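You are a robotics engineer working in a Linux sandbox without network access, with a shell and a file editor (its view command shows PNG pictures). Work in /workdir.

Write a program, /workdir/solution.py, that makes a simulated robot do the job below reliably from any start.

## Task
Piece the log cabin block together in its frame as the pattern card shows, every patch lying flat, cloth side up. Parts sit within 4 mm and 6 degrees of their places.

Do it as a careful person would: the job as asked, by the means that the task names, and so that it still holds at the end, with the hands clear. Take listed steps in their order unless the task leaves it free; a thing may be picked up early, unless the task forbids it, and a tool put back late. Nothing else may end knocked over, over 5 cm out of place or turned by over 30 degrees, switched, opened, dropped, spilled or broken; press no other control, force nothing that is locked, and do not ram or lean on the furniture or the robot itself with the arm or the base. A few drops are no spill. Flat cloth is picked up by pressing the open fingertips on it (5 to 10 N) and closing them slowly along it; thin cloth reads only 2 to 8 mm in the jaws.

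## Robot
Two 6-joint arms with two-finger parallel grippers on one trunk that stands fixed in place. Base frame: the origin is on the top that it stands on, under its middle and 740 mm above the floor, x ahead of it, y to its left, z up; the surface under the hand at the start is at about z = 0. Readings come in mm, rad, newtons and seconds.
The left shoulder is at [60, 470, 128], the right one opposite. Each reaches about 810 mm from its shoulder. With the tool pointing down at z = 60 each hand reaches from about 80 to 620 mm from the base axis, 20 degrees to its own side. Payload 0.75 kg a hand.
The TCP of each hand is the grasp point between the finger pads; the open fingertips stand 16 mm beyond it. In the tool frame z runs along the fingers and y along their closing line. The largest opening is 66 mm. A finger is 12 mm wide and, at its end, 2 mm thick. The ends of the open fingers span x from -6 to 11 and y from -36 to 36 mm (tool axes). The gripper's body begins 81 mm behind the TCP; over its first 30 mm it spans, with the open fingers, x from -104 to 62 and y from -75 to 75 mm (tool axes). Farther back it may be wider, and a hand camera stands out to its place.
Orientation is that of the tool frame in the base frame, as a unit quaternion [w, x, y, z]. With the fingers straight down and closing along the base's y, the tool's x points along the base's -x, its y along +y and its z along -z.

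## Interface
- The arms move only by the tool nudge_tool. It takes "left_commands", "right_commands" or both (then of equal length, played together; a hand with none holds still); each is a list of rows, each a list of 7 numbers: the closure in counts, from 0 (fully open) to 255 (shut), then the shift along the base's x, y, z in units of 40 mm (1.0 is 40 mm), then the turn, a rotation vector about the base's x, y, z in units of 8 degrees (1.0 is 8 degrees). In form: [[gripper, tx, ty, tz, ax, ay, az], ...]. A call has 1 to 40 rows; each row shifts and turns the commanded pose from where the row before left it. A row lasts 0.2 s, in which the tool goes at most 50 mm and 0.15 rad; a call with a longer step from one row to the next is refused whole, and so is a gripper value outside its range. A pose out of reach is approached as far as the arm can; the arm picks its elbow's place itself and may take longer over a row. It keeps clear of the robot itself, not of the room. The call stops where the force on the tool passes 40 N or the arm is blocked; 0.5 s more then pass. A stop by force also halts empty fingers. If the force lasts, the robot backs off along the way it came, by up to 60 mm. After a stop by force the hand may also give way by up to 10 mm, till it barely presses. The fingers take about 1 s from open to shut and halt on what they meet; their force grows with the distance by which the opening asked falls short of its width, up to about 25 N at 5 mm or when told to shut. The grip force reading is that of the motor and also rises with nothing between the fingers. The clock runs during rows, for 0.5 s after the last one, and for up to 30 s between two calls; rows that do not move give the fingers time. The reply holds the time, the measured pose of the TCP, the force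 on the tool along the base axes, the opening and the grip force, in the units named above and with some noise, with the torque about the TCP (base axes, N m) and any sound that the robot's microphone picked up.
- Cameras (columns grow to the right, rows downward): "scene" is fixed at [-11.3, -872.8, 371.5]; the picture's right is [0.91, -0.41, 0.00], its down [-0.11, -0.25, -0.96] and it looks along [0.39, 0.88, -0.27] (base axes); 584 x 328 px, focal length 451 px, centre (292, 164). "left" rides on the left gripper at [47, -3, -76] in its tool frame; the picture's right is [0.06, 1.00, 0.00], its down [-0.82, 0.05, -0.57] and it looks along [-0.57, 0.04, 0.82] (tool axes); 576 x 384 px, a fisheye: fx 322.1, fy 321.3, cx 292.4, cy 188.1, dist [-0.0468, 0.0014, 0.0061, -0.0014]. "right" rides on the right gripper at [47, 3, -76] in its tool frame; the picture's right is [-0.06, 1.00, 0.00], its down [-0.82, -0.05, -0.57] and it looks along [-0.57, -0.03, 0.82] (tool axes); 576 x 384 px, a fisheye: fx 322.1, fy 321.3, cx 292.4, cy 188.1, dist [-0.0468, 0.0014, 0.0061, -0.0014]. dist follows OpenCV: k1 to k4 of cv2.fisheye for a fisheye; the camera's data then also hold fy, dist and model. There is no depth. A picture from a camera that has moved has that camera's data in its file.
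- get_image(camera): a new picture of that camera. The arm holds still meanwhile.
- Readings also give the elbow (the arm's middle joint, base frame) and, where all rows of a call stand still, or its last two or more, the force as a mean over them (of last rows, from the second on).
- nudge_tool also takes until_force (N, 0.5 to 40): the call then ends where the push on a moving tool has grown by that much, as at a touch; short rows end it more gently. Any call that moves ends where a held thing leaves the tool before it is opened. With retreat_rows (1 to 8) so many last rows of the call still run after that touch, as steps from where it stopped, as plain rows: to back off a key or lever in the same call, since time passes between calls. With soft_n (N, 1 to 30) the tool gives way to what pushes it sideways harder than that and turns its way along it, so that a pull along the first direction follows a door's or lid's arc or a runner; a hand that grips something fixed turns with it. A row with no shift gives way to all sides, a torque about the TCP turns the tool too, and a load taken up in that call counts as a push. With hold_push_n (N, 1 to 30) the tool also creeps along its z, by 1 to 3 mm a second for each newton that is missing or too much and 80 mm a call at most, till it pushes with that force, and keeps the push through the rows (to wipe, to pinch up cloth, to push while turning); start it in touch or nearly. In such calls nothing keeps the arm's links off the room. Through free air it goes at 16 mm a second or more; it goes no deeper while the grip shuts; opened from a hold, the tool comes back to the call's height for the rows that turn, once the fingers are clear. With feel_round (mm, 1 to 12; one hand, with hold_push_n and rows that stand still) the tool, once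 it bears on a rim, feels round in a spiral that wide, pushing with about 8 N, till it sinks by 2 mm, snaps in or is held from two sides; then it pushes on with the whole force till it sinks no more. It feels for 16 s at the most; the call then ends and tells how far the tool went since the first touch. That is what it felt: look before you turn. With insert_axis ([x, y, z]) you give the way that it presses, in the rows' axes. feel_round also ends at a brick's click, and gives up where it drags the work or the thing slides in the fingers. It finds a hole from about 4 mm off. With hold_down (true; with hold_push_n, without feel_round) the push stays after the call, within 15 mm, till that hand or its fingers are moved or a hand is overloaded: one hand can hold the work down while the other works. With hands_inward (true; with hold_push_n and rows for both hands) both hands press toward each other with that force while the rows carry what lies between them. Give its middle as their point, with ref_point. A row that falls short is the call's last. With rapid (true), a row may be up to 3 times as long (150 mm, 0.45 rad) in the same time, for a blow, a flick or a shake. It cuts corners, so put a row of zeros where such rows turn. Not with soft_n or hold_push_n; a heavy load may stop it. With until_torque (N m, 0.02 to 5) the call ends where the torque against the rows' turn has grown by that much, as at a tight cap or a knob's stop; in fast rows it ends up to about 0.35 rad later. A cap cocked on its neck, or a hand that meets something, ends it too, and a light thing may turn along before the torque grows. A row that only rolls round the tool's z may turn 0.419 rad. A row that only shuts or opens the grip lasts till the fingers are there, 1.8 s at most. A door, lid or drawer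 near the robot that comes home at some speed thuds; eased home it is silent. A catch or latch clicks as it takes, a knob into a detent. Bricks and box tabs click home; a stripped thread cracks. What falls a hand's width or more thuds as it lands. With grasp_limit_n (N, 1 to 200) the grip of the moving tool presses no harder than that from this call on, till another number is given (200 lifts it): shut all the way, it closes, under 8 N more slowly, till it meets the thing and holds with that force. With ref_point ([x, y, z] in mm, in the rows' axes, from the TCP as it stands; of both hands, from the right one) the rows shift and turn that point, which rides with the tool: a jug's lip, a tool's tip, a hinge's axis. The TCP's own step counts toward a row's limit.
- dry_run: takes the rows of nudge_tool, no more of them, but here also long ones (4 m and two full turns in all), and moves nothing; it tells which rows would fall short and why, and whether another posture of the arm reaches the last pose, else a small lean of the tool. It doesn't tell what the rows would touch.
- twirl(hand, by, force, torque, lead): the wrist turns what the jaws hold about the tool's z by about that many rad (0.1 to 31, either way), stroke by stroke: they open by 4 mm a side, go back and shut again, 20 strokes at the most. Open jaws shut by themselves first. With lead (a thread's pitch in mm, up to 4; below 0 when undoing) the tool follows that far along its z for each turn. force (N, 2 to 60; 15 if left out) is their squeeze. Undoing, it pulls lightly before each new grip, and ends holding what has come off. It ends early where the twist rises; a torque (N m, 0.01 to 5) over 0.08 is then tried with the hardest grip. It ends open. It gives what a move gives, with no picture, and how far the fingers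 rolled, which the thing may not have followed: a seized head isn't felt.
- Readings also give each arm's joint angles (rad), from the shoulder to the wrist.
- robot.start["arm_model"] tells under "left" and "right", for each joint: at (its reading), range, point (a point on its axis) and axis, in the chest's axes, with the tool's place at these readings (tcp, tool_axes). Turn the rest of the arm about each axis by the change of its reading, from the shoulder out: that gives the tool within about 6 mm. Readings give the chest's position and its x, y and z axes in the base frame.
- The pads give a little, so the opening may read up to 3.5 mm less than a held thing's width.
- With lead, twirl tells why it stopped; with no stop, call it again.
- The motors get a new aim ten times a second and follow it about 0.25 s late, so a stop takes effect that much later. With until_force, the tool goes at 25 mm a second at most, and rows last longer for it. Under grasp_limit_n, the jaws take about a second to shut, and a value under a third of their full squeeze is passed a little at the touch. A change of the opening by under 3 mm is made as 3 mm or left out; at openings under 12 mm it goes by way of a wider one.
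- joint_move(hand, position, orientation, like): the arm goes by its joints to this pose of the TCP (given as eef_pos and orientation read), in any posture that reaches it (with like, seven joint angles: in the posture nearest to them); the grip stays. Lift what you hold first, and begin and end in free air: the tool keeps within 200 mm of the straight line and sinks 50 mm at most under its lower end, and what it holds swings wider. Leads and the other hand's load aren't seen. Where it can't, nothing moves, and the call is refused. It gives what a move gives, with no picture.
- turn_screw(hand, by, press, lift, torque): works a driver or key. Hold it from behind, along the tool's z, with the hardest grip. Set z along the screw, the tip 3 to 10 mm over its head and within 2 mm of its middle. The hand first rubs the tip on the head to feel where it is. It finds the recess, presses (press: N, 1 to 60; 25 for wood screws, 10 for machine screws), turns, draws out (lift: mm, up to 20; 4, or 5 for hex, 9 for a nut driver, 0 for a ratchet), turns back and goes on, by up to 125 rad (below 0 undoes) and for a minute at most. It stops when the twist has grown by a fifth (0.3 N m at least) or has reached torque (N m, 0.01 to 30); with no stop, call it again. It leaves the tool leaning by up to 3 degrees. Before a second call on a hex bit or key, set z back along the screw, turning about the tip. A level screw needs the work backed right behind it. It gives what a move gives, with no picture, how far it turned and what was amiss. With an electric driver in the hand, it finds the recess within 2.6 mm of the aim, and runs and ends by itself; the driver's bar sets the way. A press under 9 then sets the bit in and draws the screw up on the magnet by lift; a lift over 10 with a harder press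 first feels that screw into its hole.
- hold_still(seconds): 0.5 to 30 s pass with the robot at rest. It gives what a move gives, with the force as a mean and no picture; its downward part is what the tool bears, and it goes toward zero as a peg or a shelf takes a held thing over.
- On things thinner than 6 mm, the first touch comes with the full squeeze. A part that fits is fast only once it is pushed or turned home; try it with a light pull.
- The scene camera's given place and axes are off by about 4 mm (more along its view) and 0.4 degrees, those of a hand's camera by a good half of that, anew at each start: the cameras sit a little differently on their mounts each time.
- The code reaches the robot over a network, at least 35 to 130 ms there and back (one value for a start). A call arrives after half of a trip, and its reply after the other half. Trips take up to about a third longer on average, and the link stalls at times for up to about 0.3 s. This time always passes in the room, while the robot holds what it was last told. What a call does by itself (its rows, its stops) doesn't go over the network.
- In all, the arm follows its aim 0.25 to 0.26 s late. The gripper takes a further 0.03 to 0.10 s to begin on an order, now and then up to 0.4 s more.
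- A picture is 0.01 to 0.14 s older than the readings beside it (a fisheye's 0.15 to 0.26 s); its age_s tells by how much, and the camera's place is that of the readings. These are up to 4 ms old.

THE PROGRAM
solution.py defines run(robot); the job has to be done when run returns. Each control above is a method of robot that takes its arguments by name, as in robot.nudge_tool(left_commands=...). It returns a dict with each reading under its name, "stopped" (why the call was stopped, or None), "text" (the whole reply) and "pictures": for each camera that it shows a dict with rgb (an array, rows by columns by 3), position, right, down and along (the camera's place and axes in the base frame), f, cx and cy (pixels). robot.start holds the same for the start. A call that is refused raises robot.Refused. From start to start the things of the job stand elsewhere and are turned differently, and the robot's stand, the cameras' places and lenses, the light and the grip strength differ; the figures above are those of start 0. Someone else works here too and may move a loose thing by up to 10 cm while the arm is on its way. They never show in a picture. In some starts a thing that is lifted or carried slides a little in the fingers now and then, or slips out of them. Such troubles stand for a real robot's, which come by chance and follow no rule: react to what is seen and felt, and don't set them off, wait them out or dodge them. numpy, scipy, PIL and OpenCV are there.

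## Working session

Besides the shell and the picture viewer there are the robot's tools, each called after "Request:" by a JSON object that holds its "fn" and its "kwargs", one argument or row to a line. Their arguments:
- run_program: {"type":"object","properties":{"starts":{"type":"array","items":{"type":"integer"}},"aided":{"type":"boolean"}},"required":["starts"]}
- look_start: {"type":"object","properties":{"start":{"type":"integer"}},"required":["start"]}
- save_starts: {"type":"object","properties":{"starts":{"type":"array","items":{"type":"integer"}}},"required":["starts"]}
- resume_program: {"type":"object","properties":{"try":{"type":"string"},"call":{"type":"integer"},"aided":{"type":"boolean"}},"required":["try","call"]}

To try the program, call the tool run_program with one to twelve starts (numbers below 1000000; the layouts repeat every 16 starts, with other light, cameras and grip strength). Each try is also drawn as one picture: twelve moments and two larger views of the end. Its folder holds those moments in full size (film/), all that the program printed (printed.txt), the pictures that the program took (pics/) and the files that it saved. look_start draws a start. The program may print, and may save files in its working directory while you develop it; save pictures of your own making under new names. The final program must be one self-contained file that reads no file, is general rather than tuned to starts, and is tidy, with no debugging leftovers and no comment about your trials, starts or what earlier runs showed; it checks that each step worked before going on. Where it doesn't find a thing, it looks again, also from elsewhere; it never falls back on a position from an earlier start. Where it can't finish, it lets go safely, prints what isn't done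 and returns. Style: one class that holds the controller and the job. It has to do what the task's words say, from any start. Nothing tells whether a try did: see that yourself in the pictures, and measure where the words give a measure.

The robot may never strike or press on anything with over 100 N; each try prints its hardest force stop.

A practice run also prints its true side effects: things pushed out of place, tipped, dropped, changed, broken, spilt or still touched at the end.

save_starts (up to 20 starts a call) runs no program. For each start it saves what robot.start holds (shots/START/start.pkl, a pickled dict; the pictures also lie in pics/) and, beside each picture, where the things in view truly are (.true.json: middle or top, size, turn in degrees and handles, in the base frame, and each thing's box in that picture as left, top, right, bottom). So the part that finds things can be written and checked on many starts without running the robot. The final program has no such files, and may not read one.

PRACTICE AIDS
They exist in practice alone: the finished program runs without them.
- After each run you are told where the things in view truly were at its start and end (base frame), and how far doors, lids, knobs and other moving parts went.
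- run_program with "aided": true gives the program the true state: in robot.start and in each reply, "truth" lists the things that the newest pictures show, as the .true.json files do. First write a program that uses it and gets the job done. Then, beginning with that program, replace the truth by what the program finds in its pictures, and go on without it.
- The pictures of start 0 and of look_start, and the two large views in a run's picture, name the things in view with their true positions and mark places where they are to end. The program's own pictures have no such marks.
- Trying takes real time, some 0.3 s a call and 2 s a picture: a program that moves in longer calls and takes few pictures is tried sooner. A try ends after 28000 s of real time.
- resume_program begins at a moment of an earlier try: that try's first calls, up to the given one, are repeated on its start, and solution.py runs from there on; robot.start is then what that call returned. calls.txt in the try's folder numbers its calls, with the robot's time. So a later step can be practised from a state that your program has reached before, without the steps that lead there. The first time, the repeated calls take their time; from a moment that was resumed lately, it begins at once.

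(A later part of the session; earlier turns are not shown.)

View /workdir/pics/cards.png

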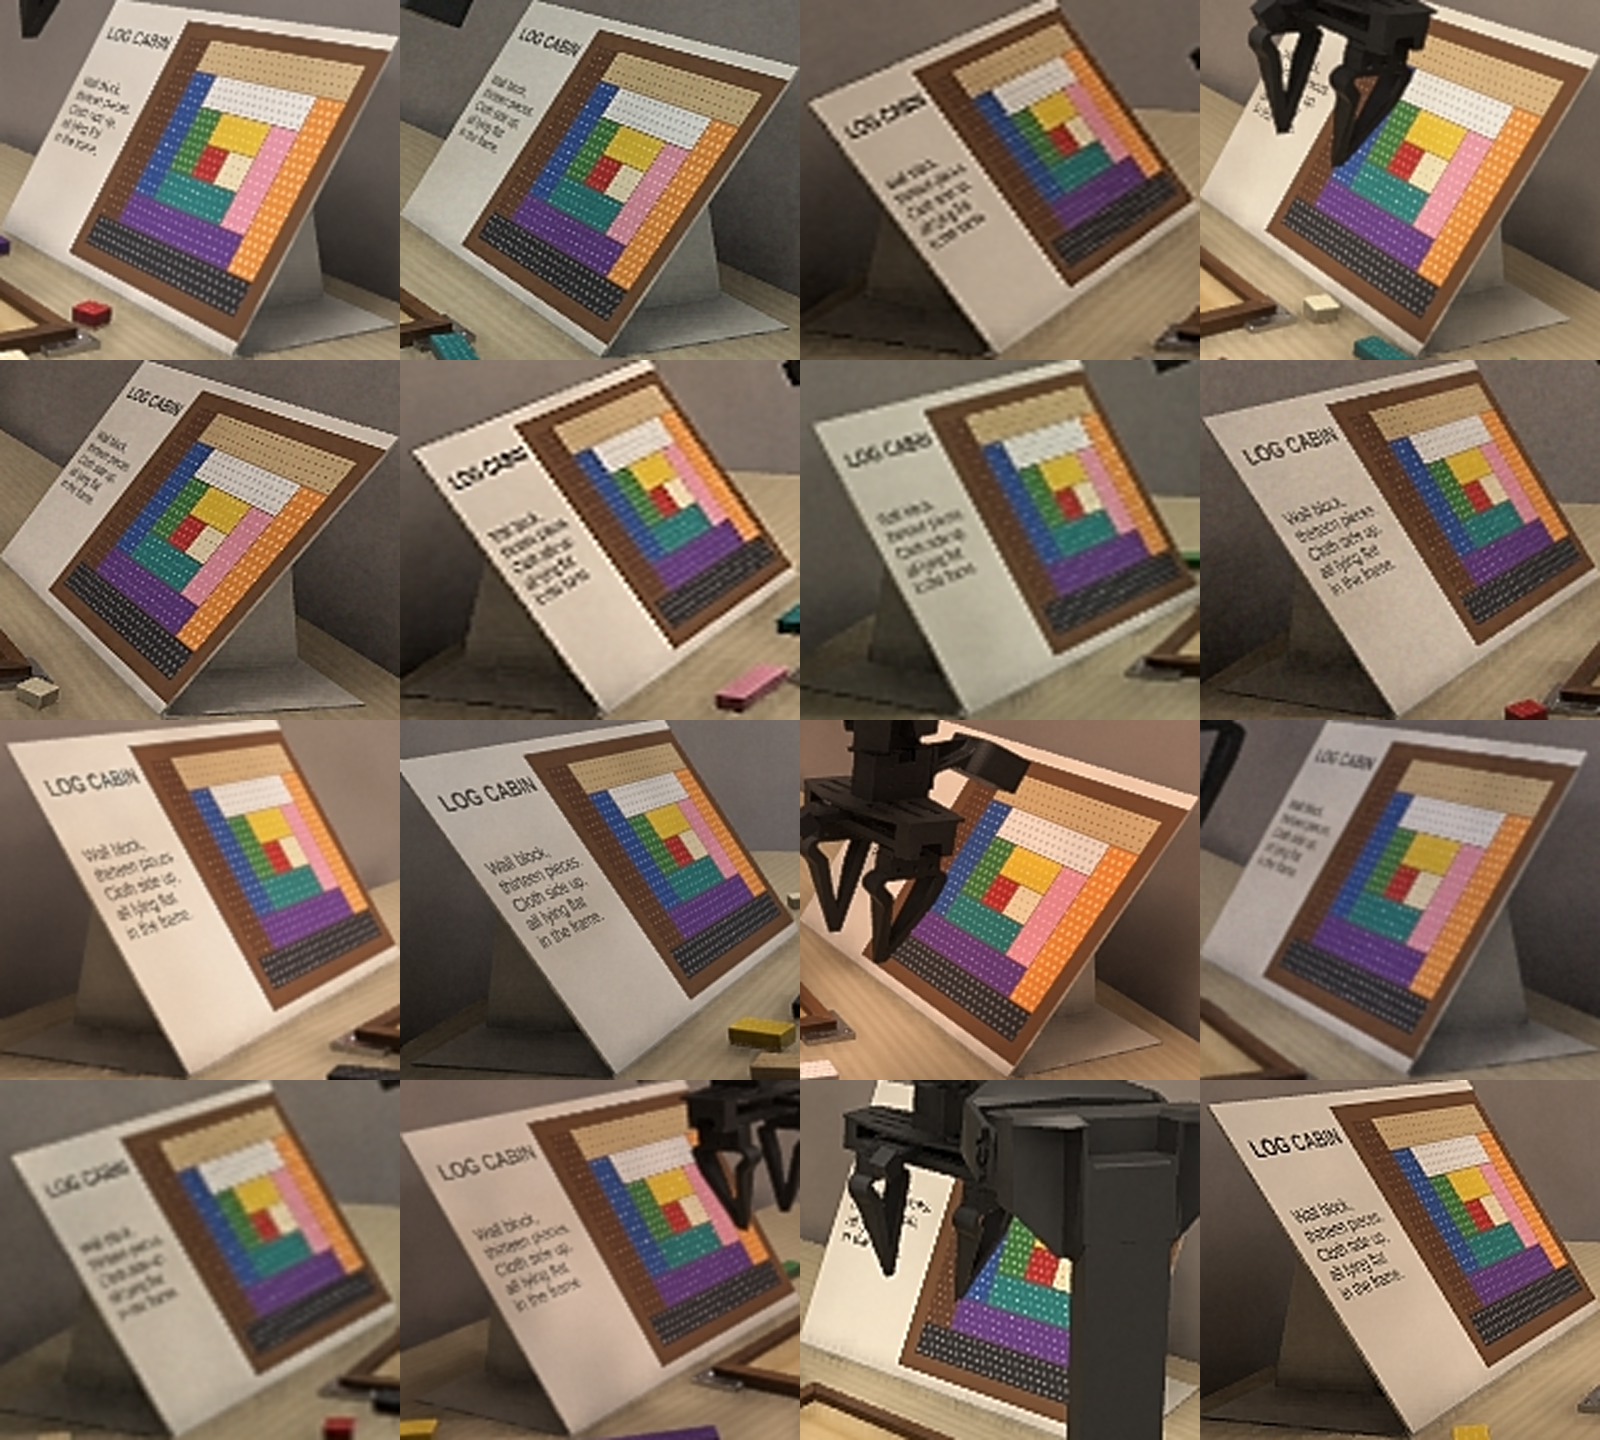

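View /workdir/pics/m_right1.png

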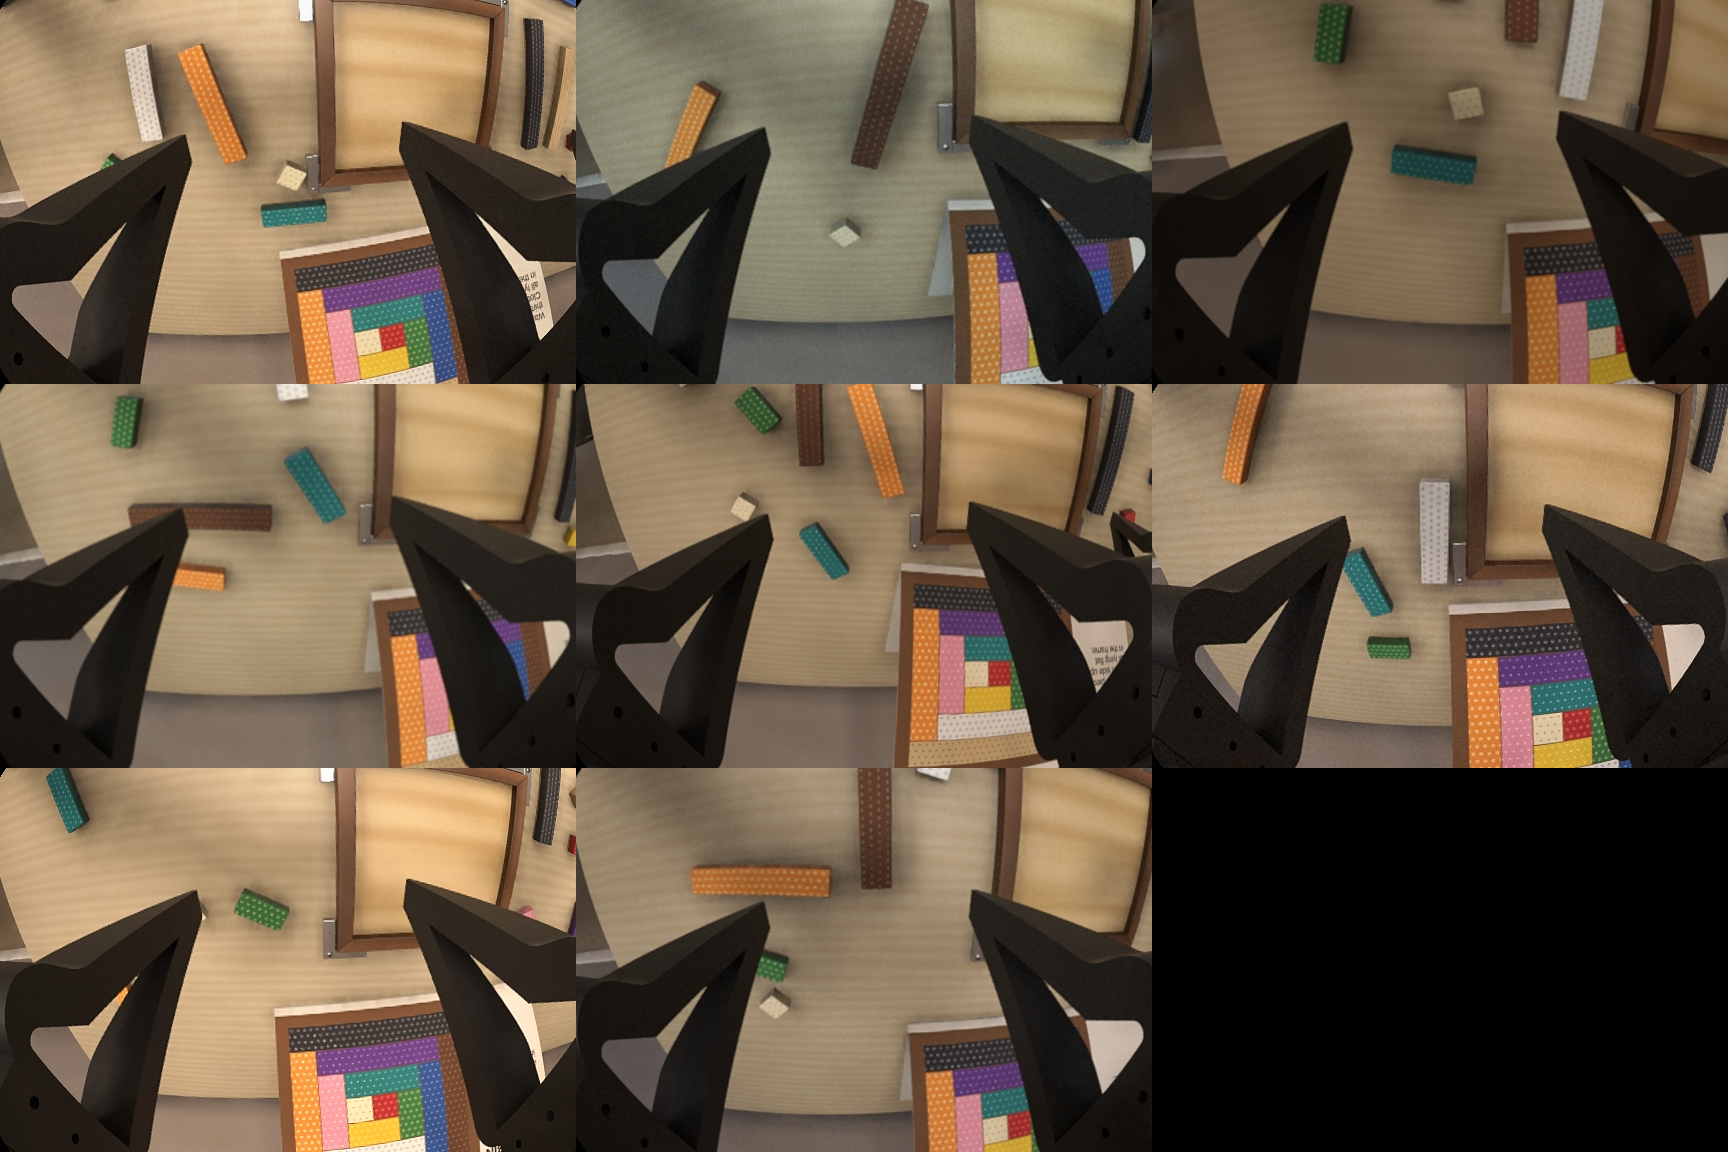

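```bash
cd /workdir; mkdir -p dev; cat > dev/common.py <<'E'
import numpy as np, pickle
from scipy.spatial.transform import Rotation as Ro
DOWN=np.diag([-1.,1.,-1.])
def rot(v): return Ro.from_rotvec(v).as_matrix()
def tool(yaw,lean=0): return rot([0,0,np.radians(yaw)])@rot([0,-np.radians(lean),0])@DOWN
class X:
    def __init__(s,robot):
        s.r=robot; s.last=robot.start; s.log=[]
        s.cmd={h:s.pose(h) for h in('left','right')}; s.grip={'left':0,'right':0}
        s.log.append(('start',None,robot.start))
    def pose(s,h):
        q=s.last[h+'_orientation']
        return np.array(s.last[h+'_eef_pos'],float),Ro.from_quat([q[1],q[2],q[3],q[0]]).as_matrix()
    def move(s,h,p=None,R=None,grip=None,step=30,astep=0.12,still=0,tag='',**kw):
        p0,R0=s.cmd[h]
        p=p0 if p is None else np.array(p,float); R=R0 if R is None else R
        if grip is not None: s.grip[h]=grip
        w=Ro.from_matrix(R@R0.T).as_rotvec()
        n=int(max(1,np.ceil(np.linalg.norm(p-p0)/step),np.ceil(np.linalg.norm(w)/astep)))
        rows=[[s.grip[h],*((p-p0)/n/40).tolist(),*(np.degrees(w)/n/8).tolist()]]*n+[[s.grip[h],0,0,0,0,0,0]]*still
        for i in range(0,len(rows),40):
            s.last=s.r.nudge_tool(**{h+'_commands':rows[i:i+40]},**kw)
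        s.cmd[h]=(p,R)
        s.log.append(('move',dict(h=h,p=p,R=R,grip=s.grip[h],tag=tag),{k:v for k,v in s.last.items() if k!='pictures'}))
        a,A=s.pose(h)
        print(tag,h,'t',s.last['t'],'cmd',p.round(1),'err',(a-p).round(1),np.degrees(Ro.from_matrix(A@R.T).as_rotvec()).round(2),'F',s.last[h+'_contact_force'],'w',s.last[h+'_width'],s.last[h+'_finger_force'],s.last['stopped'],list(s.last.get('pictures',{})))
        return s.last
    def pic(s,h,tag=''):
        r=s.r.get_image(camera=h); s.log.append(('pic',dict(h=h,tag=tag,last={k:v for k,v in s.last.items() if k!='pictures'}),r)); return r
    def save(s): pickle.dump(s.log,open('log.pkl','wb'))
E
cat > dev/e1.py <<'E'
def run(robot):
    x=X(robot)
    try:
        r=x.move('left',[300,60,170],tool(0),still=2); print(r['text']); print(r.keys())
        r=x.pic('left'); print(r['text']); print(r.keys())
        x.move('left',grip=150,still=5); x.pic('left')
        x.move('left',grip=255,still=5); x.pic('left')
        x.move('left',[300,20,120],tool(0),grip=0,still=2); x.pic('left')
        x.move('left',[300,20,150],tool(0,-25),still=2); x.pic('left')
        x.move('left',[330,80,130],tool(-90,0),still=2); x.pic('left')
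        x.move('left',[360,40,60],tool(-90,0),still=2); x.pic('left')
        x.move('left',[360,40,60],tool(-90,15),still=2); x.pic('left')
        x.move('left',[360,40,60],tool(0,0),still=2); x.pic('left')
        x.move('left',[360,10,60],tool(90,0),still=2); x.pic('left')
        x.move('left',[360,10,60],tool(90,-20),still=2); x.pic('left')
        x.move('left',[360,10,160],tool(90,-20),still=2); x.pic('left')
        x.move('left',[340,40,60],tool(0,0),still=2)
        for ax in range(3):
            for d in [2]*6+[-2]*10+[2]*4:
                p=x.cmd['left'][0].copy(); p[ax]+=d
                x.move('left',p,tag=f'hy{ax}')
        print(robot.dry_run(left_commands=[[0,2,-2,0,0,0,0]])['text'])
    finally: x.save()
E
cat dev/common.py dev/e1.py > solution.py
```

```text
(no output)
```

Request:
{"fn": "run_program", "kwargs": {
  "starts": [0],
  "aided": true
}}

```text
start 0: the program ran to its end; ended at 81 s after 86 calls; force stops 0; side effects: none; picture: runs/003_start0/film.png
truly, at the start (base frame, mm): red patch square middle [516.0, -73.0, 9.0], turned -160.0 degrees; cream patch square middle [390.0, -148.0, 9.0], turned 84.0 degrees; yellow patch strip middle [220.0, 389.0, 9.0], turned 78.0 degrees; green patch strip middle [499.0, -381.0, 9.0], turned -113.0 degrees; teal patch strip middle [531.0, -273.0, 9.0], turned -98.0 degrees; pink patch strip middle [525.0, 365.0, 9.0], turned -39.0 degrees; white patch strip middle [439.0, -254.0, 9.0], turned 38.0 degrees; blue patch strip middle [372.0, 520.0, 9.0], turned -153.0 degrees; purple patch strip middle [531.0, 208.0, 9.0], turned 91.0 degrees; orange patch strip middle [256.0, -180.0, 9.0], turned -30.0 degrees; beige patch strip middle [363.0, 319.0, 9.0],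 turned -30.0 degrees; brown patch strip middle [269.0, -359.0, 9.0], turned 177.0 degrees; black patch strip middle [261.0, 176.0, 9.0], turned 2.0 degrees; block frame middle [360.0, 5.0, 9.0], turned -90.0 degrees; pattern card middle [676.0, 16.0, 133.0], turned -90.0 degrees
truly, at the end (base frame, mm): red patch square middle [516.0, -73.0, 9.0], turned -160.0 degrees; cream patch square middle [390.0, -148.0, 9.0], turned 84.0 degrees; yellow patch strip middle [220.0, 389.0, 9.0], turned 78.0 degrees; green patch strip middle [499.0, -381.0, 9.0], turned -113.0 degrees; teal patch strip middle [531.0, -273.0, 9.0], turned -98.0 degrees; pink patch strip middle [525.0, 365.0, 9.0], turned -39.0 degrees; white patch strip middle [439.0, -254.0, 9.0], turned 38.0 degrees; blue patch strip middle [372.0, 520.0, 9.0], turned -153.0 degrees; purple patch strip middle [531.0, 208.0, 9.0], turned 91.0 degrees; orange patch strip middle [256.0, -180.0, 9.0], turned -30.0 degrees; beige patch strip middle [363.0, 319.0, 9.0], turned -30.0 degrees; brown patch strip middle [269.0, -359.0, 9.0], turned 177.0 degrees; black patch strip middle [261.0, 176.0, 9.0], turned 2.0 degrees; block frame middle [360.0, 5.0, 9.0], turned -90.0 degrees; pattern card middle [676.0, 16.0, 133.0], turned -90.0 degrees
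   0.57 -0.23] F [2.2, -3.7, -1.6] w 65.9 0.1 None []
hy2 left t 66.1 cmd [340.  40.  64.] err [-4.1  3.7 -9.4] [ 0.92  0.69 -0.23] F [1.6, -1.8, -2.0] w 65.9 0.0 None []
hy2 left t 66.9 cmd [340.  40.  66.] err [ -4.4   4.2 -11.1] [ 1.15  0.8  -0.23] F [1.3, -2.1, -1.2] w 65.9 0.1 None []
hy2 left t 67.8 cmd [340.  40.  68.] err [ -4.    4.9 -11.5] [ 1.15  0.92 -0.23] F [0.2, -0.3, -2.0] w 65.9 0.2 None []
hy2 left t 68.5 cmd [340.  40.  70.] err [ -4.2   4.7 -11.2] [ 1.15  0.92 -0.23] F [-0.1, -1.8, -1.8] w 65.9 0.0 None []
hy2 left t 69.3 cmd [340.  40.  72.] err [ -3.8   4.8 -11.2] [ 1.15  0.92 -0.23] F [1.0, -1.3, -1.8] w 65.9 0.1 None []
hy2 left t 70.1 cmd [340.  40.  70.] err [-3.8  4.4 -8.5] [ 1.15  0.8  -0.23] F [1.1, -1.2, -1.4] w 65.9 0.1 None []
hy2 left t 71.0 cmd [340.  40.  68.] err [-3.6  4.1 -6.3] [ 1.03  0.8  -0.23] F [1.6, -1.7, 0.1] w 65.9 0.0 None []
hy2 left t 71.8 cmd [340.  40.  66.] err [-3.   3.5 -4.3] [ 0.8   0.57 -0.23] F [1.6, -2.4, 0.2] w 65.9 0.0 None []
hy2 left t 72.6 cmd [340.  40.  64.] err [-2.9  3.3 -2.9] [ 0.57  0.46 -0.23] F [2.2, -3.1, 0.5] w 65.9 0.1 None []
hy2 left t 73.4 cmd [340.  40.  62.] err [-2.6  2.9 -1.4] [ 0.46  0.34 -0.11] F [1.5, -3.0, 0.4] w 65.9 0.0 None []
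hy2 left t 74.2 cmd [340.  40.  60.] err [-2.6  2.9  0. ] [ 0.46  0.34 -0.11] F [0.8, -2.5, 0.5] w 65.9 0.0 None []
hy2 left t 75.0 cmd [340.  40.  58.] err [-2.7  3.  -0.4] [ 0.34  0.34 -0.11] F [0.8, -2.9, 0.6] w 65.9 0.1 None []
hy2 left t 75.8 cmd [340.  40.  56.] err [-2.5  2.7  1.2] [ 0.23  0.34 -0.11] F [1.6, -2.6, 0.3] w 65.9 0.0 None []
hy2 left t 76.6 cmd [340.  40.  54.] err [-2.2  2.4  2.2] [ 0.    0.23 -0.11] F [1.2, -2.5, 2.2] w 65.9 0.1 None []
hy2 left t 77.4 cmd [340.  40.  52.] err [-1.9  2.   3.9] [-0.11  0.11 -0.11] F [0.7, -1.7, 0.0] w 65.9 0.1 None []
hy2 left t 78.2 cmd [340.  40.  54.] err [-1.9  2.   1.8] [-0.11  0.11 -0.11] F [1.5, -0.9, 0.6] w 65.9 0.1 None []
hy2 left t 79.0 cmd [340.  40.  56.] err [-1.9  2.1 -0.2] [-0.11  0.11 -0.11] F [1.2, -1.7, 0.0] w 65.9 0.1 None []
hy2 left t 79.8 cmd [340.  40.  58.] err [-2.7  3.1 -2.2] [ 0.23  0.34 -0.11] F [-0.6, -0.1, -0.9] w 65.9 0.1 None []
hy2 left t 80.7 cmd [340.  40.  60.] err [-2.8  3.7 -3.9] [ 0.34  0.34 -0.11] F [-0.3, 0.3, -1.1] w 65.9 0.1 None []
left hand would fall short: row 1 (row 1: the arm is stretched; short by 31.0 mm and 0.0 rad; no clear posture reaches the last pose from here; it does with the tool turned by [-0.524, 0.0, 0.0] rad about the base axes)
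```

```bash
cd /workdir; ls runs/003_start0 runs/003_start0/pics | head -60; cut -c1-400 runs/003_start0/printed.txt | head -130; cat > dev/mont.py <<'E'
import sys,cv2,numpy as np
def mont(ims,cols=3):
    h=max(i.shape[0] for i in ims); w=max(i.shape[1] for i in ims)
    ims=[cv2.copyMakeBorder(i,0,h-i.shape[0],0,w-i.shape[1],0) for i in ims]
    while len(ims)%cols: ims.append(ims[0]*0)
    return np.vstack([np.hstack(ims[i:i+cols]) for i in range(0,len(ims),cols)])
if __name__=='__main__':
    ims=[]
    for f in sys.argv[3:]:
        i=cv2.imread(f); cv2.putText(i,f.split('/')[-1],(5,i.shape[0]-8),0,0.5,(0,255,255),1); ims.append(i)
    cv2.imwrite(sys.argv[1],mont(ims,int(sys.argv[2])))
E
python3 dev/mont.py pics/a.png 3 $(ls runs/003_start0/pics/*left.png | tail -12)
```

```text
runs/003_start0:
calls.txt
film
film.png
log.pkl
pics
printed.txt
solution.py

runs/003_start0/pics:
000_left.json
000_left.png
000_right.json
000_right.png
000_scene.json
000_scene.png
002_left.json
002_left.png
004_left.json
004_left.png
007_left.json
007_left.png
009_left.json
009_left.png
011_left.json
011_left.png
014_left.json
014_left.png
016_left.json
016_left.png
018_left.json
018_left.png
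021_left.json
021_left.png
023_left.json
023_left.png
026_left.json
026_left.png
028_left.json
028_left.png
 left t 1.6 cmd [300.  60. 170.] err [ 0.3  0.7 -5.8] [ 1.03  0.57 -0.34] F [2.1, -3.4, 0.1] w 65.9 0.1 None []
t: 1.6
left_eef_pos: [300.3, 60.7, 164.2]
left_orientation: [-0.005, 0.003, 1.0, 0.009]
left_contact_force: [2.1, -3.4, 0.1]
left_mean force: [2.24, -4.04, 0.12]
left_wrist_torque: [0.08, 0.08, 0.01]
left_width: 65.9
left_finger_force: 0.1
left_joint angles: [1.04, 0.429, 0.0, 1.183, 0.0, 1.55, 1.033]
left_elbow: [151.1, 316.0, 376.0]
right_eef_pos: [308.8, -282.4, 312.5]
right_orientation: [-0.005, 0.0, 1.0, -0.004]
right_contact_force: [0.4, -0.5, 0.3]
right_mean force: [0.29, -0.39, 0.1]
right_wrist_torque: [-0.05, 0.01, 0.02]
right_width: 65.9
right_finger_force: 0.1
right_joint angles: [0.646, -0.113, 0.0, 1.417, 0.0, 1.854, 0.644]
right_elbow: [80.0, -455.1, 433.0]
left joints allow a turn about the tool's z of: [4.014, -1.92]
chest position: [0.1, -0.0, 128.1]
chest axes: [[1.0, 0.0, 0.0], [0.0, 1.0, 0.0], [0.0, 0.0, 1.0]]
dict_keys(['stopped', 'text', 't', 'left_eef_pos', 'left_orientation', 'left_contact_force', 'left_mean force', 'left_wrist_torque', 'left_width', 'left_finger_force', 'left_joint angles', 'left_elbow', 'right_eef_pos', 'right_orientation', 'right_contact_force', 'right_mean force', 'right_wrist_torque', 'right_width', 'right_finger_force', 'right_joint angles', 'right_elbow', "left joints allow a
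taken
dict_keys(['stopped', 'text', 'taken', 'truth', 'pictures'])
 left t 3.9 cmd [300.  60. 170.] err [ 0.   1.2 -6.3] [ 0.8   0.46 -0.11] F [2.1, -3.7, 0.1] w 27.0 0.0 None []
 left t 6.1 cmd [300.  60. 170.] err [ 0.1  1.5 -5.8] [ 0.92  0.34 -0.11] F [1.6, -3.7, 0.2] w 0.0 20.0 None []
 left t 7.8 cmd [300.  20. 120.] err [-0.9  3.   3.4] [-0.11 -0.11  0.11] F [-0.3, 0.2, 0.9] w 65.9 0.0 None []
 left t 9.7 cmd [300.  20. 150.] err [-1.   1.6  3.3] [-0.04 -0.4   0.36] F [-3.6, 4.9, -1.3] w 65.9 0.1 None []
 left t 13.7 cmd [330.  80. 130.] err [-2.4  0.8 -5.9] [1.05 2.35 0.16] F [2.5, -3.9, 0.6] w 65.9 0.0 None []
 left t 15.4 cmd [360.  40.  60.] err [-4.8  4.1  3.5] [0.41 1.86 0.16] F [-2.4, 3.2, -0.1] w 65.9 0.2 None []
 left t 17.1 cmd [360.  40.  60.] err [-2.8  4.1 -8.2] [ 1.51  2.57 -0.34] F [2.9, -4.1, 0.1] w 65.9 0.0 None []
 left t 21.0 cmd [360.  40.  60.] err [-1.8  4.9  3.3] [-0.34 -0.11  0.11] F [-1.3, 3.3, -0.7] w 65.9 0.1 None []
 left t 24.9 cmd [360.  10.  60.] err [-1.   5.4  2.7] [ 1.38 -0.41  0.  ] F [-3.1, 3.9, -1.8] w 65.9 0.0 None []
 left t 26.6 cmd [360.  10.  60.] err [-3.9  4.5 -9.6] [2.59 0.38 0.26] F [2.2, -3.5, -1.3] w 65.9 0.0 None []
 left t 28.5 cmd [360.  10. 160.] err [ -2.3   1.4 -11.4] [2.59 0.51 0.08] F [0.2, -0.6, -1.7] w 65.9 0.1 None []
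 left t 32.4 cmd [340.  40.  60.] err [-0.3  2.9  6.7] [-0.34 -0.23  0.11] F [0.1, 1.0, 0.9] w 65.9 0.0 None []
hy0 left t 33.2 cmd [342.  40.  60.] err [-2.6  3.   4.8] [-0.34 -0.11  0.  ] F [-1.6, 3.0, 0.4] w 65.9 0.1 None []
hy0 left t 34.0 cmd [344.  40.  60.] err [-3.3  3.1  4.5] [-0.23  0.   -0.11] F [-2.2, 3.2, -1.3] w 65.9 0.1 None []
hy0 left t 34.8 cmd [346.  40.  60.] err [-4.1  3.1  4.1] [-0.23  0.   -0.11] F [-2.8, 3.4, 0.3] w 65.9 0.0 None []
hy0 left t 35.6 cmd [348.  40.  60.] err [-3.7  2.7  4.5] [-0.23  0.   -0.23] F [-1.1, 3.7, -0.3] w 65.9 0.1 None []
hy0 left t 36.4 cmd [350.  40.  60.] err [-4.5  2.6  4. ] [-0.23  0.   -0.23] F [-2.4, 3.2, -0.6] w 65.9 0.0 None []
hy0 left t 37.3 cmd [352.  40.  60.] err [-4.   3.2  3.9] [-0.23  0.   -0.23] F [-2.1, 3.4, -0.7] w 65.9 0.1 None []
hy0 left t 38.1 cmd [350.  40.  60.] err [-2.   3.2  3.9] [-0.23  0.   -0.23] F [-0.4, -0.2, 0.8] w 65.9 0.1 None []
hy0 left t 38.9 cmd [348.  40.  60.] err [-0.5  4.   2.7] [-0.11  0.11 -0.23] F [0.7, -1.3, 0.2] w 65.9 0.0 None []
hy0 left t 39.7 cmd [346.  40.  60.] err [0.  4.6 1.1] [ 0.23  0.34 -0.23] F [0.5, -1.4, -0.2] w 65.9 0.0 None []
hy0 left t 40.5 cmd [344.  40.  60.] err [-0.4  4.8 -1.2] [ 0.34  0.34 -0.23] F [2.4, -3.4, 0.7] w 65.9 0.0 None []
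hy0 left t 41.3 cmd [342.  40.  60.] err [-0.6  4.9 -3.1] [ 0.57  0.46 -0.11] F [1.7, -3.3, 0.3] w 65.9 0.1 None []
hy0 left t 42.1 cmd [340.  40.  60.] err [-0.4  5.  -5. ] [ 0.69  0.57 -0.11] F [2.9, -3.7, 0.7] w 65.9 0.0 None []
hy0 left t 42.9 cmd [338.  40.  60.] err [-0.6  4.8 -6.2] [ 0.92  0.69 -0.11] F [2.1, -3.1, 0.3] w 65.9 0.1 None []
hy0 left t 43.7 cmd [336.  40.  60.] err [-0.1  5.1 -7.2] [ 1.03  0.8  -0.11] F [2.7, -5.0, -0.7] w 65.9 0.1 None []
hy0 left t 44.5 cmd [334.  40.  60.] err [-0.5  5.1 -7.1] [ 1.03  0.69 -0.11] F [1.6, -3.9, -0.8] w 65.9 0.1 None []
hy0 left t 45.3 cmd [332.  40.  60.] err [-0.7  5.2 -7.1] [ 1.03  0.8  -0.23] F [2.8, -4.4, -0.3] w 65.9 0.2 None []
hy0 left t 46.1 cmd [334.  40.  60.] err [-2.8  5.2 -6.9] [ 1.03  0.8  -0.23] F [2.6, -1.9, -1.6] w 65.9 0.1 None []
hy0 left t 46.9 cmd [336.  40.  60.] err [-4.7  5.2 -6.7] [ 0.92  0.69 -0.23] F [0.7, -0.6, -0.8] w 65.9 0.1 None []
hy0 left t 47.7 cmd [338.  40.  60.] err [-4.5  3.8 -4.5] [ 0.57  0.57 -0.23] F [-0.8, 1.9, -1.4] w 65.9 0.0 None []
hy0 left t 48.5 cmd [340.  40.  60.] err [-4.   4.3 -2.6] [ 0.34  0.34 -0.11] F [-0.8, 0.8, -1.0] w 65.9 0.2 None []
hy1 left t 49.3 cmd [340.  42.  60.] err [-3.8  2.4 -2.5] [ 0.34  0.34 -0.23] F [1.0, -1.2, -0.1] w 65.9 0.0 None []
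hy1 left t 50.1 cmd [340.  44.  60.] err [-3.3  2.9 -4.8] [ 0.69  0.57 -0.11] F [2.5, -4.5, 0.1] w 65.9 0.0 None []
hy1 left t 50.9 cmd [340.  46.  60.] err [-2.9  2.9 -6.6] [ 0.92  0.69 -0.11] F [2.2, -4.4, -0.2] w 65.9 0.1 None []
hy1 left t 51.7 cmd [340.  48.  60.] err [-3.8  3.4 -7.6] [ 1.03  0.8  -0.11] F [2.4, -4.0, 0.5] w 65.9 0.1 None []
hy1 left t 52.5 cmd [340.  50.  60.] err [-3.7  3.3 -7.1] [ 1.03  0.8  -0.23] F [2.8, -3.7, -0.6] w 65.9 0.0 None []
hy1 left t 53.3 cmd [340.  52.  60.] err [-3.8  2.4 -7.6] [ 1.03  0.8  -0.23] F [3.1, -4.0, -0.2] w 65.9 0.1 None []
hy1 left t 54.1 cmd [340.  50.  60.] err [-3.8  4.4 -7.4] [ 1.03  0.8  -0.23] F [1.4, -1.3, -1.2] w 65.9 0.0 None []
hy1 left t 54.9 cmd [340.  48.  60.] err [-3.1  5.2 -5.1] [ 0.69  0.57 -0.23] F [-0.6, 0.7, -1.8] w 65.9 0.0 None []
hy1 left t 55.7 cmd [340.  46.  60.] err [-2.1  5.7 -3.2] [ 0.46  0.34 -0.23] F [-2.2, 0.7, -1.0] w 65.9 0.1 None []
hy1 left t 56.5 cmd [340.  44.  60.] err [-1.2  6.2 -0.7] [ 0.23  0.34 -0.11] F [-1.1, 1.1, -1.2] w 65.9 0.0 None []
hy1 left t 57.3 cmd [340.  42.  60.] err [-1.   5.   3.5] [-0.23  0.   -0.11] F [-2.0, 3.5, 0.9] w 65.9 0.1 None []
hy1 left t 58.1 cmd [340.  40.  60.] err [-0.4  5.2  4.3] [-0.34 -0.11 -0.11] F [-2.0, 3.8, -0.4] w 65.9 0.0 None []
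hy1 left t 58.9 cmd [340.  38.  60.] err [-0.3  5.2  3.9] [-0.34  0.   -0.11] F [-2.1, 3.8, 0.5] w 65.9 0.0 None []
hy1 left t 59.7 cmd [340.  36.  60.] err [-1.6  4.7  4.6] [-0.23  0.   -0.11] F [-2.7, 4.1, -0.4] w 65.9 0.0 None []
hy1 left t 60.5 cmd [340.  34.  60.] err [-1.2  4.6  3.9] [-0.23  0.   -0.11] F [-2.8, 3.7, 0.0] w 65.9 0.1 None []
hy1 left t 61.3 cmd [340.  32.  60.] err [-1.1  4.8  3.8] [-0.23  0.   -0.11] F [-3.2, 4.1, 0.1] w 65.9 0.0 None []
hy1 left t 62.1 cmd [340.  34.  60.] err [-1.2  2.7  3.8] [-0.23  0.   -0.23] F [-0.6, -0.3, 0.6] w 65.9 0.0 None []
hy1 left t 62.9 cmd [340.  36.  60.] err [-2.2  2.1  1.6] [ 0.11  0.23 -0.23] F [0.6, -2.0, 0.1] w 65.9 0.0 None []
hy1 left t 63.7 cmd [340.  38.  60.] err [-3.4  2.6 -2.2] [ 0.46  0.34 -0.23] F [2.1, -3.7, -0.5] w 65.9 0.0 None []
hy1 left t 64.5 cmd [340.  40.  60.] err [-4.2  2.5 -5.1] [ 0.8   0.57 -0.23] F [2.3, -3.6, 0.0] w 65.9 0.2 None []
hy2 left t 65.3 cmd [340.  40.  62.] err [-3.7  3.2 -7.8] [ 0.8   0.57 -0.23] F [2.2, -3.7, -1.6] w 65.9 0.1 None []
hy2 left t 66.1 cmd [340.  40.  64.] err [-4.1  3.7 -9.4] [ 0.92  0.69 -0.23] F [1.6, -1.8, -2.0] w 65.9 0.0 None []
hy2 left t 66.9 cmd [340.  40.  66.] err [ -4.4   4.2 -11.1] [ 1.15  0.8  -0.23] F [1.3, -2.1, -1.2] w 65.9 0.1 None []
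hy2 left t 67.8 cmd [340.  40.  68.] err [ -4.    4.9 -11.5] [ 1.15  0.92 -0.23] F [0.2, -0.3, -2.0] w 65.9 0.2 None []
hy2 left t 68.5 cmd [340.  40.  70.] err [ -4.2   4.7 -11.2] [ 1.15  0.92 -0.23] F [-0.1, -1.8, -1.8] w 65.9 0.0 None []
hy2 left t 69.3 cmd [340.  40.  72.] err [ -3.8   4.8 -11.2] [ 1.15  0.92 -0.23] F [1.0, -1.3, -1.8] w 65.9 0.1 None []
hy2 left t 70.1 cmd [340.  40.  70.] err [-3.8  4.4 -8.5] [ 1.15  0.8  -0.23] F [1.1, -1.2, -1.4] w 65.9 0.1 None []
hy2 left t 71.0 cmd [340.  40.  68.] err [-3.6  4.1 -6.3] [ 1.03  0.8  -0.23] F [1.6, -1.7, 0.1] w 65.9 0.0 None []
hy2 left t 71.8 cmd [340.  40.  66.] err [-3.   3.5 -4.3] [ 0.8   0.57 -0.23] F [1.6, -2.4, 0.2] w 65.9 0.0 None []
hy2 left t 72.6 cmd [340.  40.  64.] err [-2.9  3.3 -2.9] [ 0.57  0.46 -0.23] F [2.2, -3.1, 0.5] w 65.9 0.1 None []
hy2 left t 73.4 cmd [340.  40.  62.] err [-2.6  2.9 -1.4] [ 0.46  0.34 -0.11] F [1.5, -3.0, 0.4] w 65.9 0.0 None []
hy2 left t 74.2 cmd [340.  40.  60.] err [-2.6  2.9  0. ] [ 0.46  0.34 -0.11] F [0.8, -2.5, 0.5] w 65.9 0.0 None []
hy2 left t 75.0 cmd [340.  40.  58.] err [-2.7  3.  -0.4] [ 0.34  0.34 -0.11] F [0.8, -2.9, 0.6] w 65.9 0.1 None []
hy2 left t 75.8 cmd [340.  40.  56.] err [-2.5  2.7  1.2] [ 0.23  0.34 -0.11] F [1.6, -2.6, 0.3] w 65.9 0.0 None []
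hy2 left t 76.6 cmd [340.  40.  54.] err [-2.2  2.4  2.2] [ 0.    0.23 -0.11] F [1.2, -2.5, 2.2] w 65.9 0.1 None []
hy2 left t 77.4 cmd [340.  40.  52.] err [-1.9  2.   3.9] [-0.11  0.11 -0.11] F [0.7, -1.7, 0.0] w 65.9 0.1 None []
hy2 left t 78.2 cmd [340.  40.  54.] err [-1.9  2.   1.8] [-0.11  0.11 -0.11] F [1.5, -0.9, 0.6] w 65.9 0.1 None []
hy2 left t 79.0 cmd [340.  40.  56.] err [-1.9  2.1 -0.2] [-0.11  0.11 -0.11] F [1.2, -1.7, 0.0] w 65.9 0.1 None []
hy2 left t 79.8 cmd [340.  40.  58.] err [-2.7  3.1 -2.2] [ 0.23  0.34 -0.11] F [-0.6, -0.1, -0.9] w 65.9 0.1 None []
hy2 left t 80.7 cmd [340.  40.  60.] err [-2.8  3.7 -3.9] [ 0.34  0.34 -0.11] F [-0.3, 0.3, -1.1] w 65.9 0.1 None []
left hand would fall short: row 1 (row 1: the arm is stretched; short by 31.0 mm and 0.0 rad; no clear posture reaches the last pose from here; it does with the tool turned by [-0.524, 0.0, 0.0] rad about the base axes)
```

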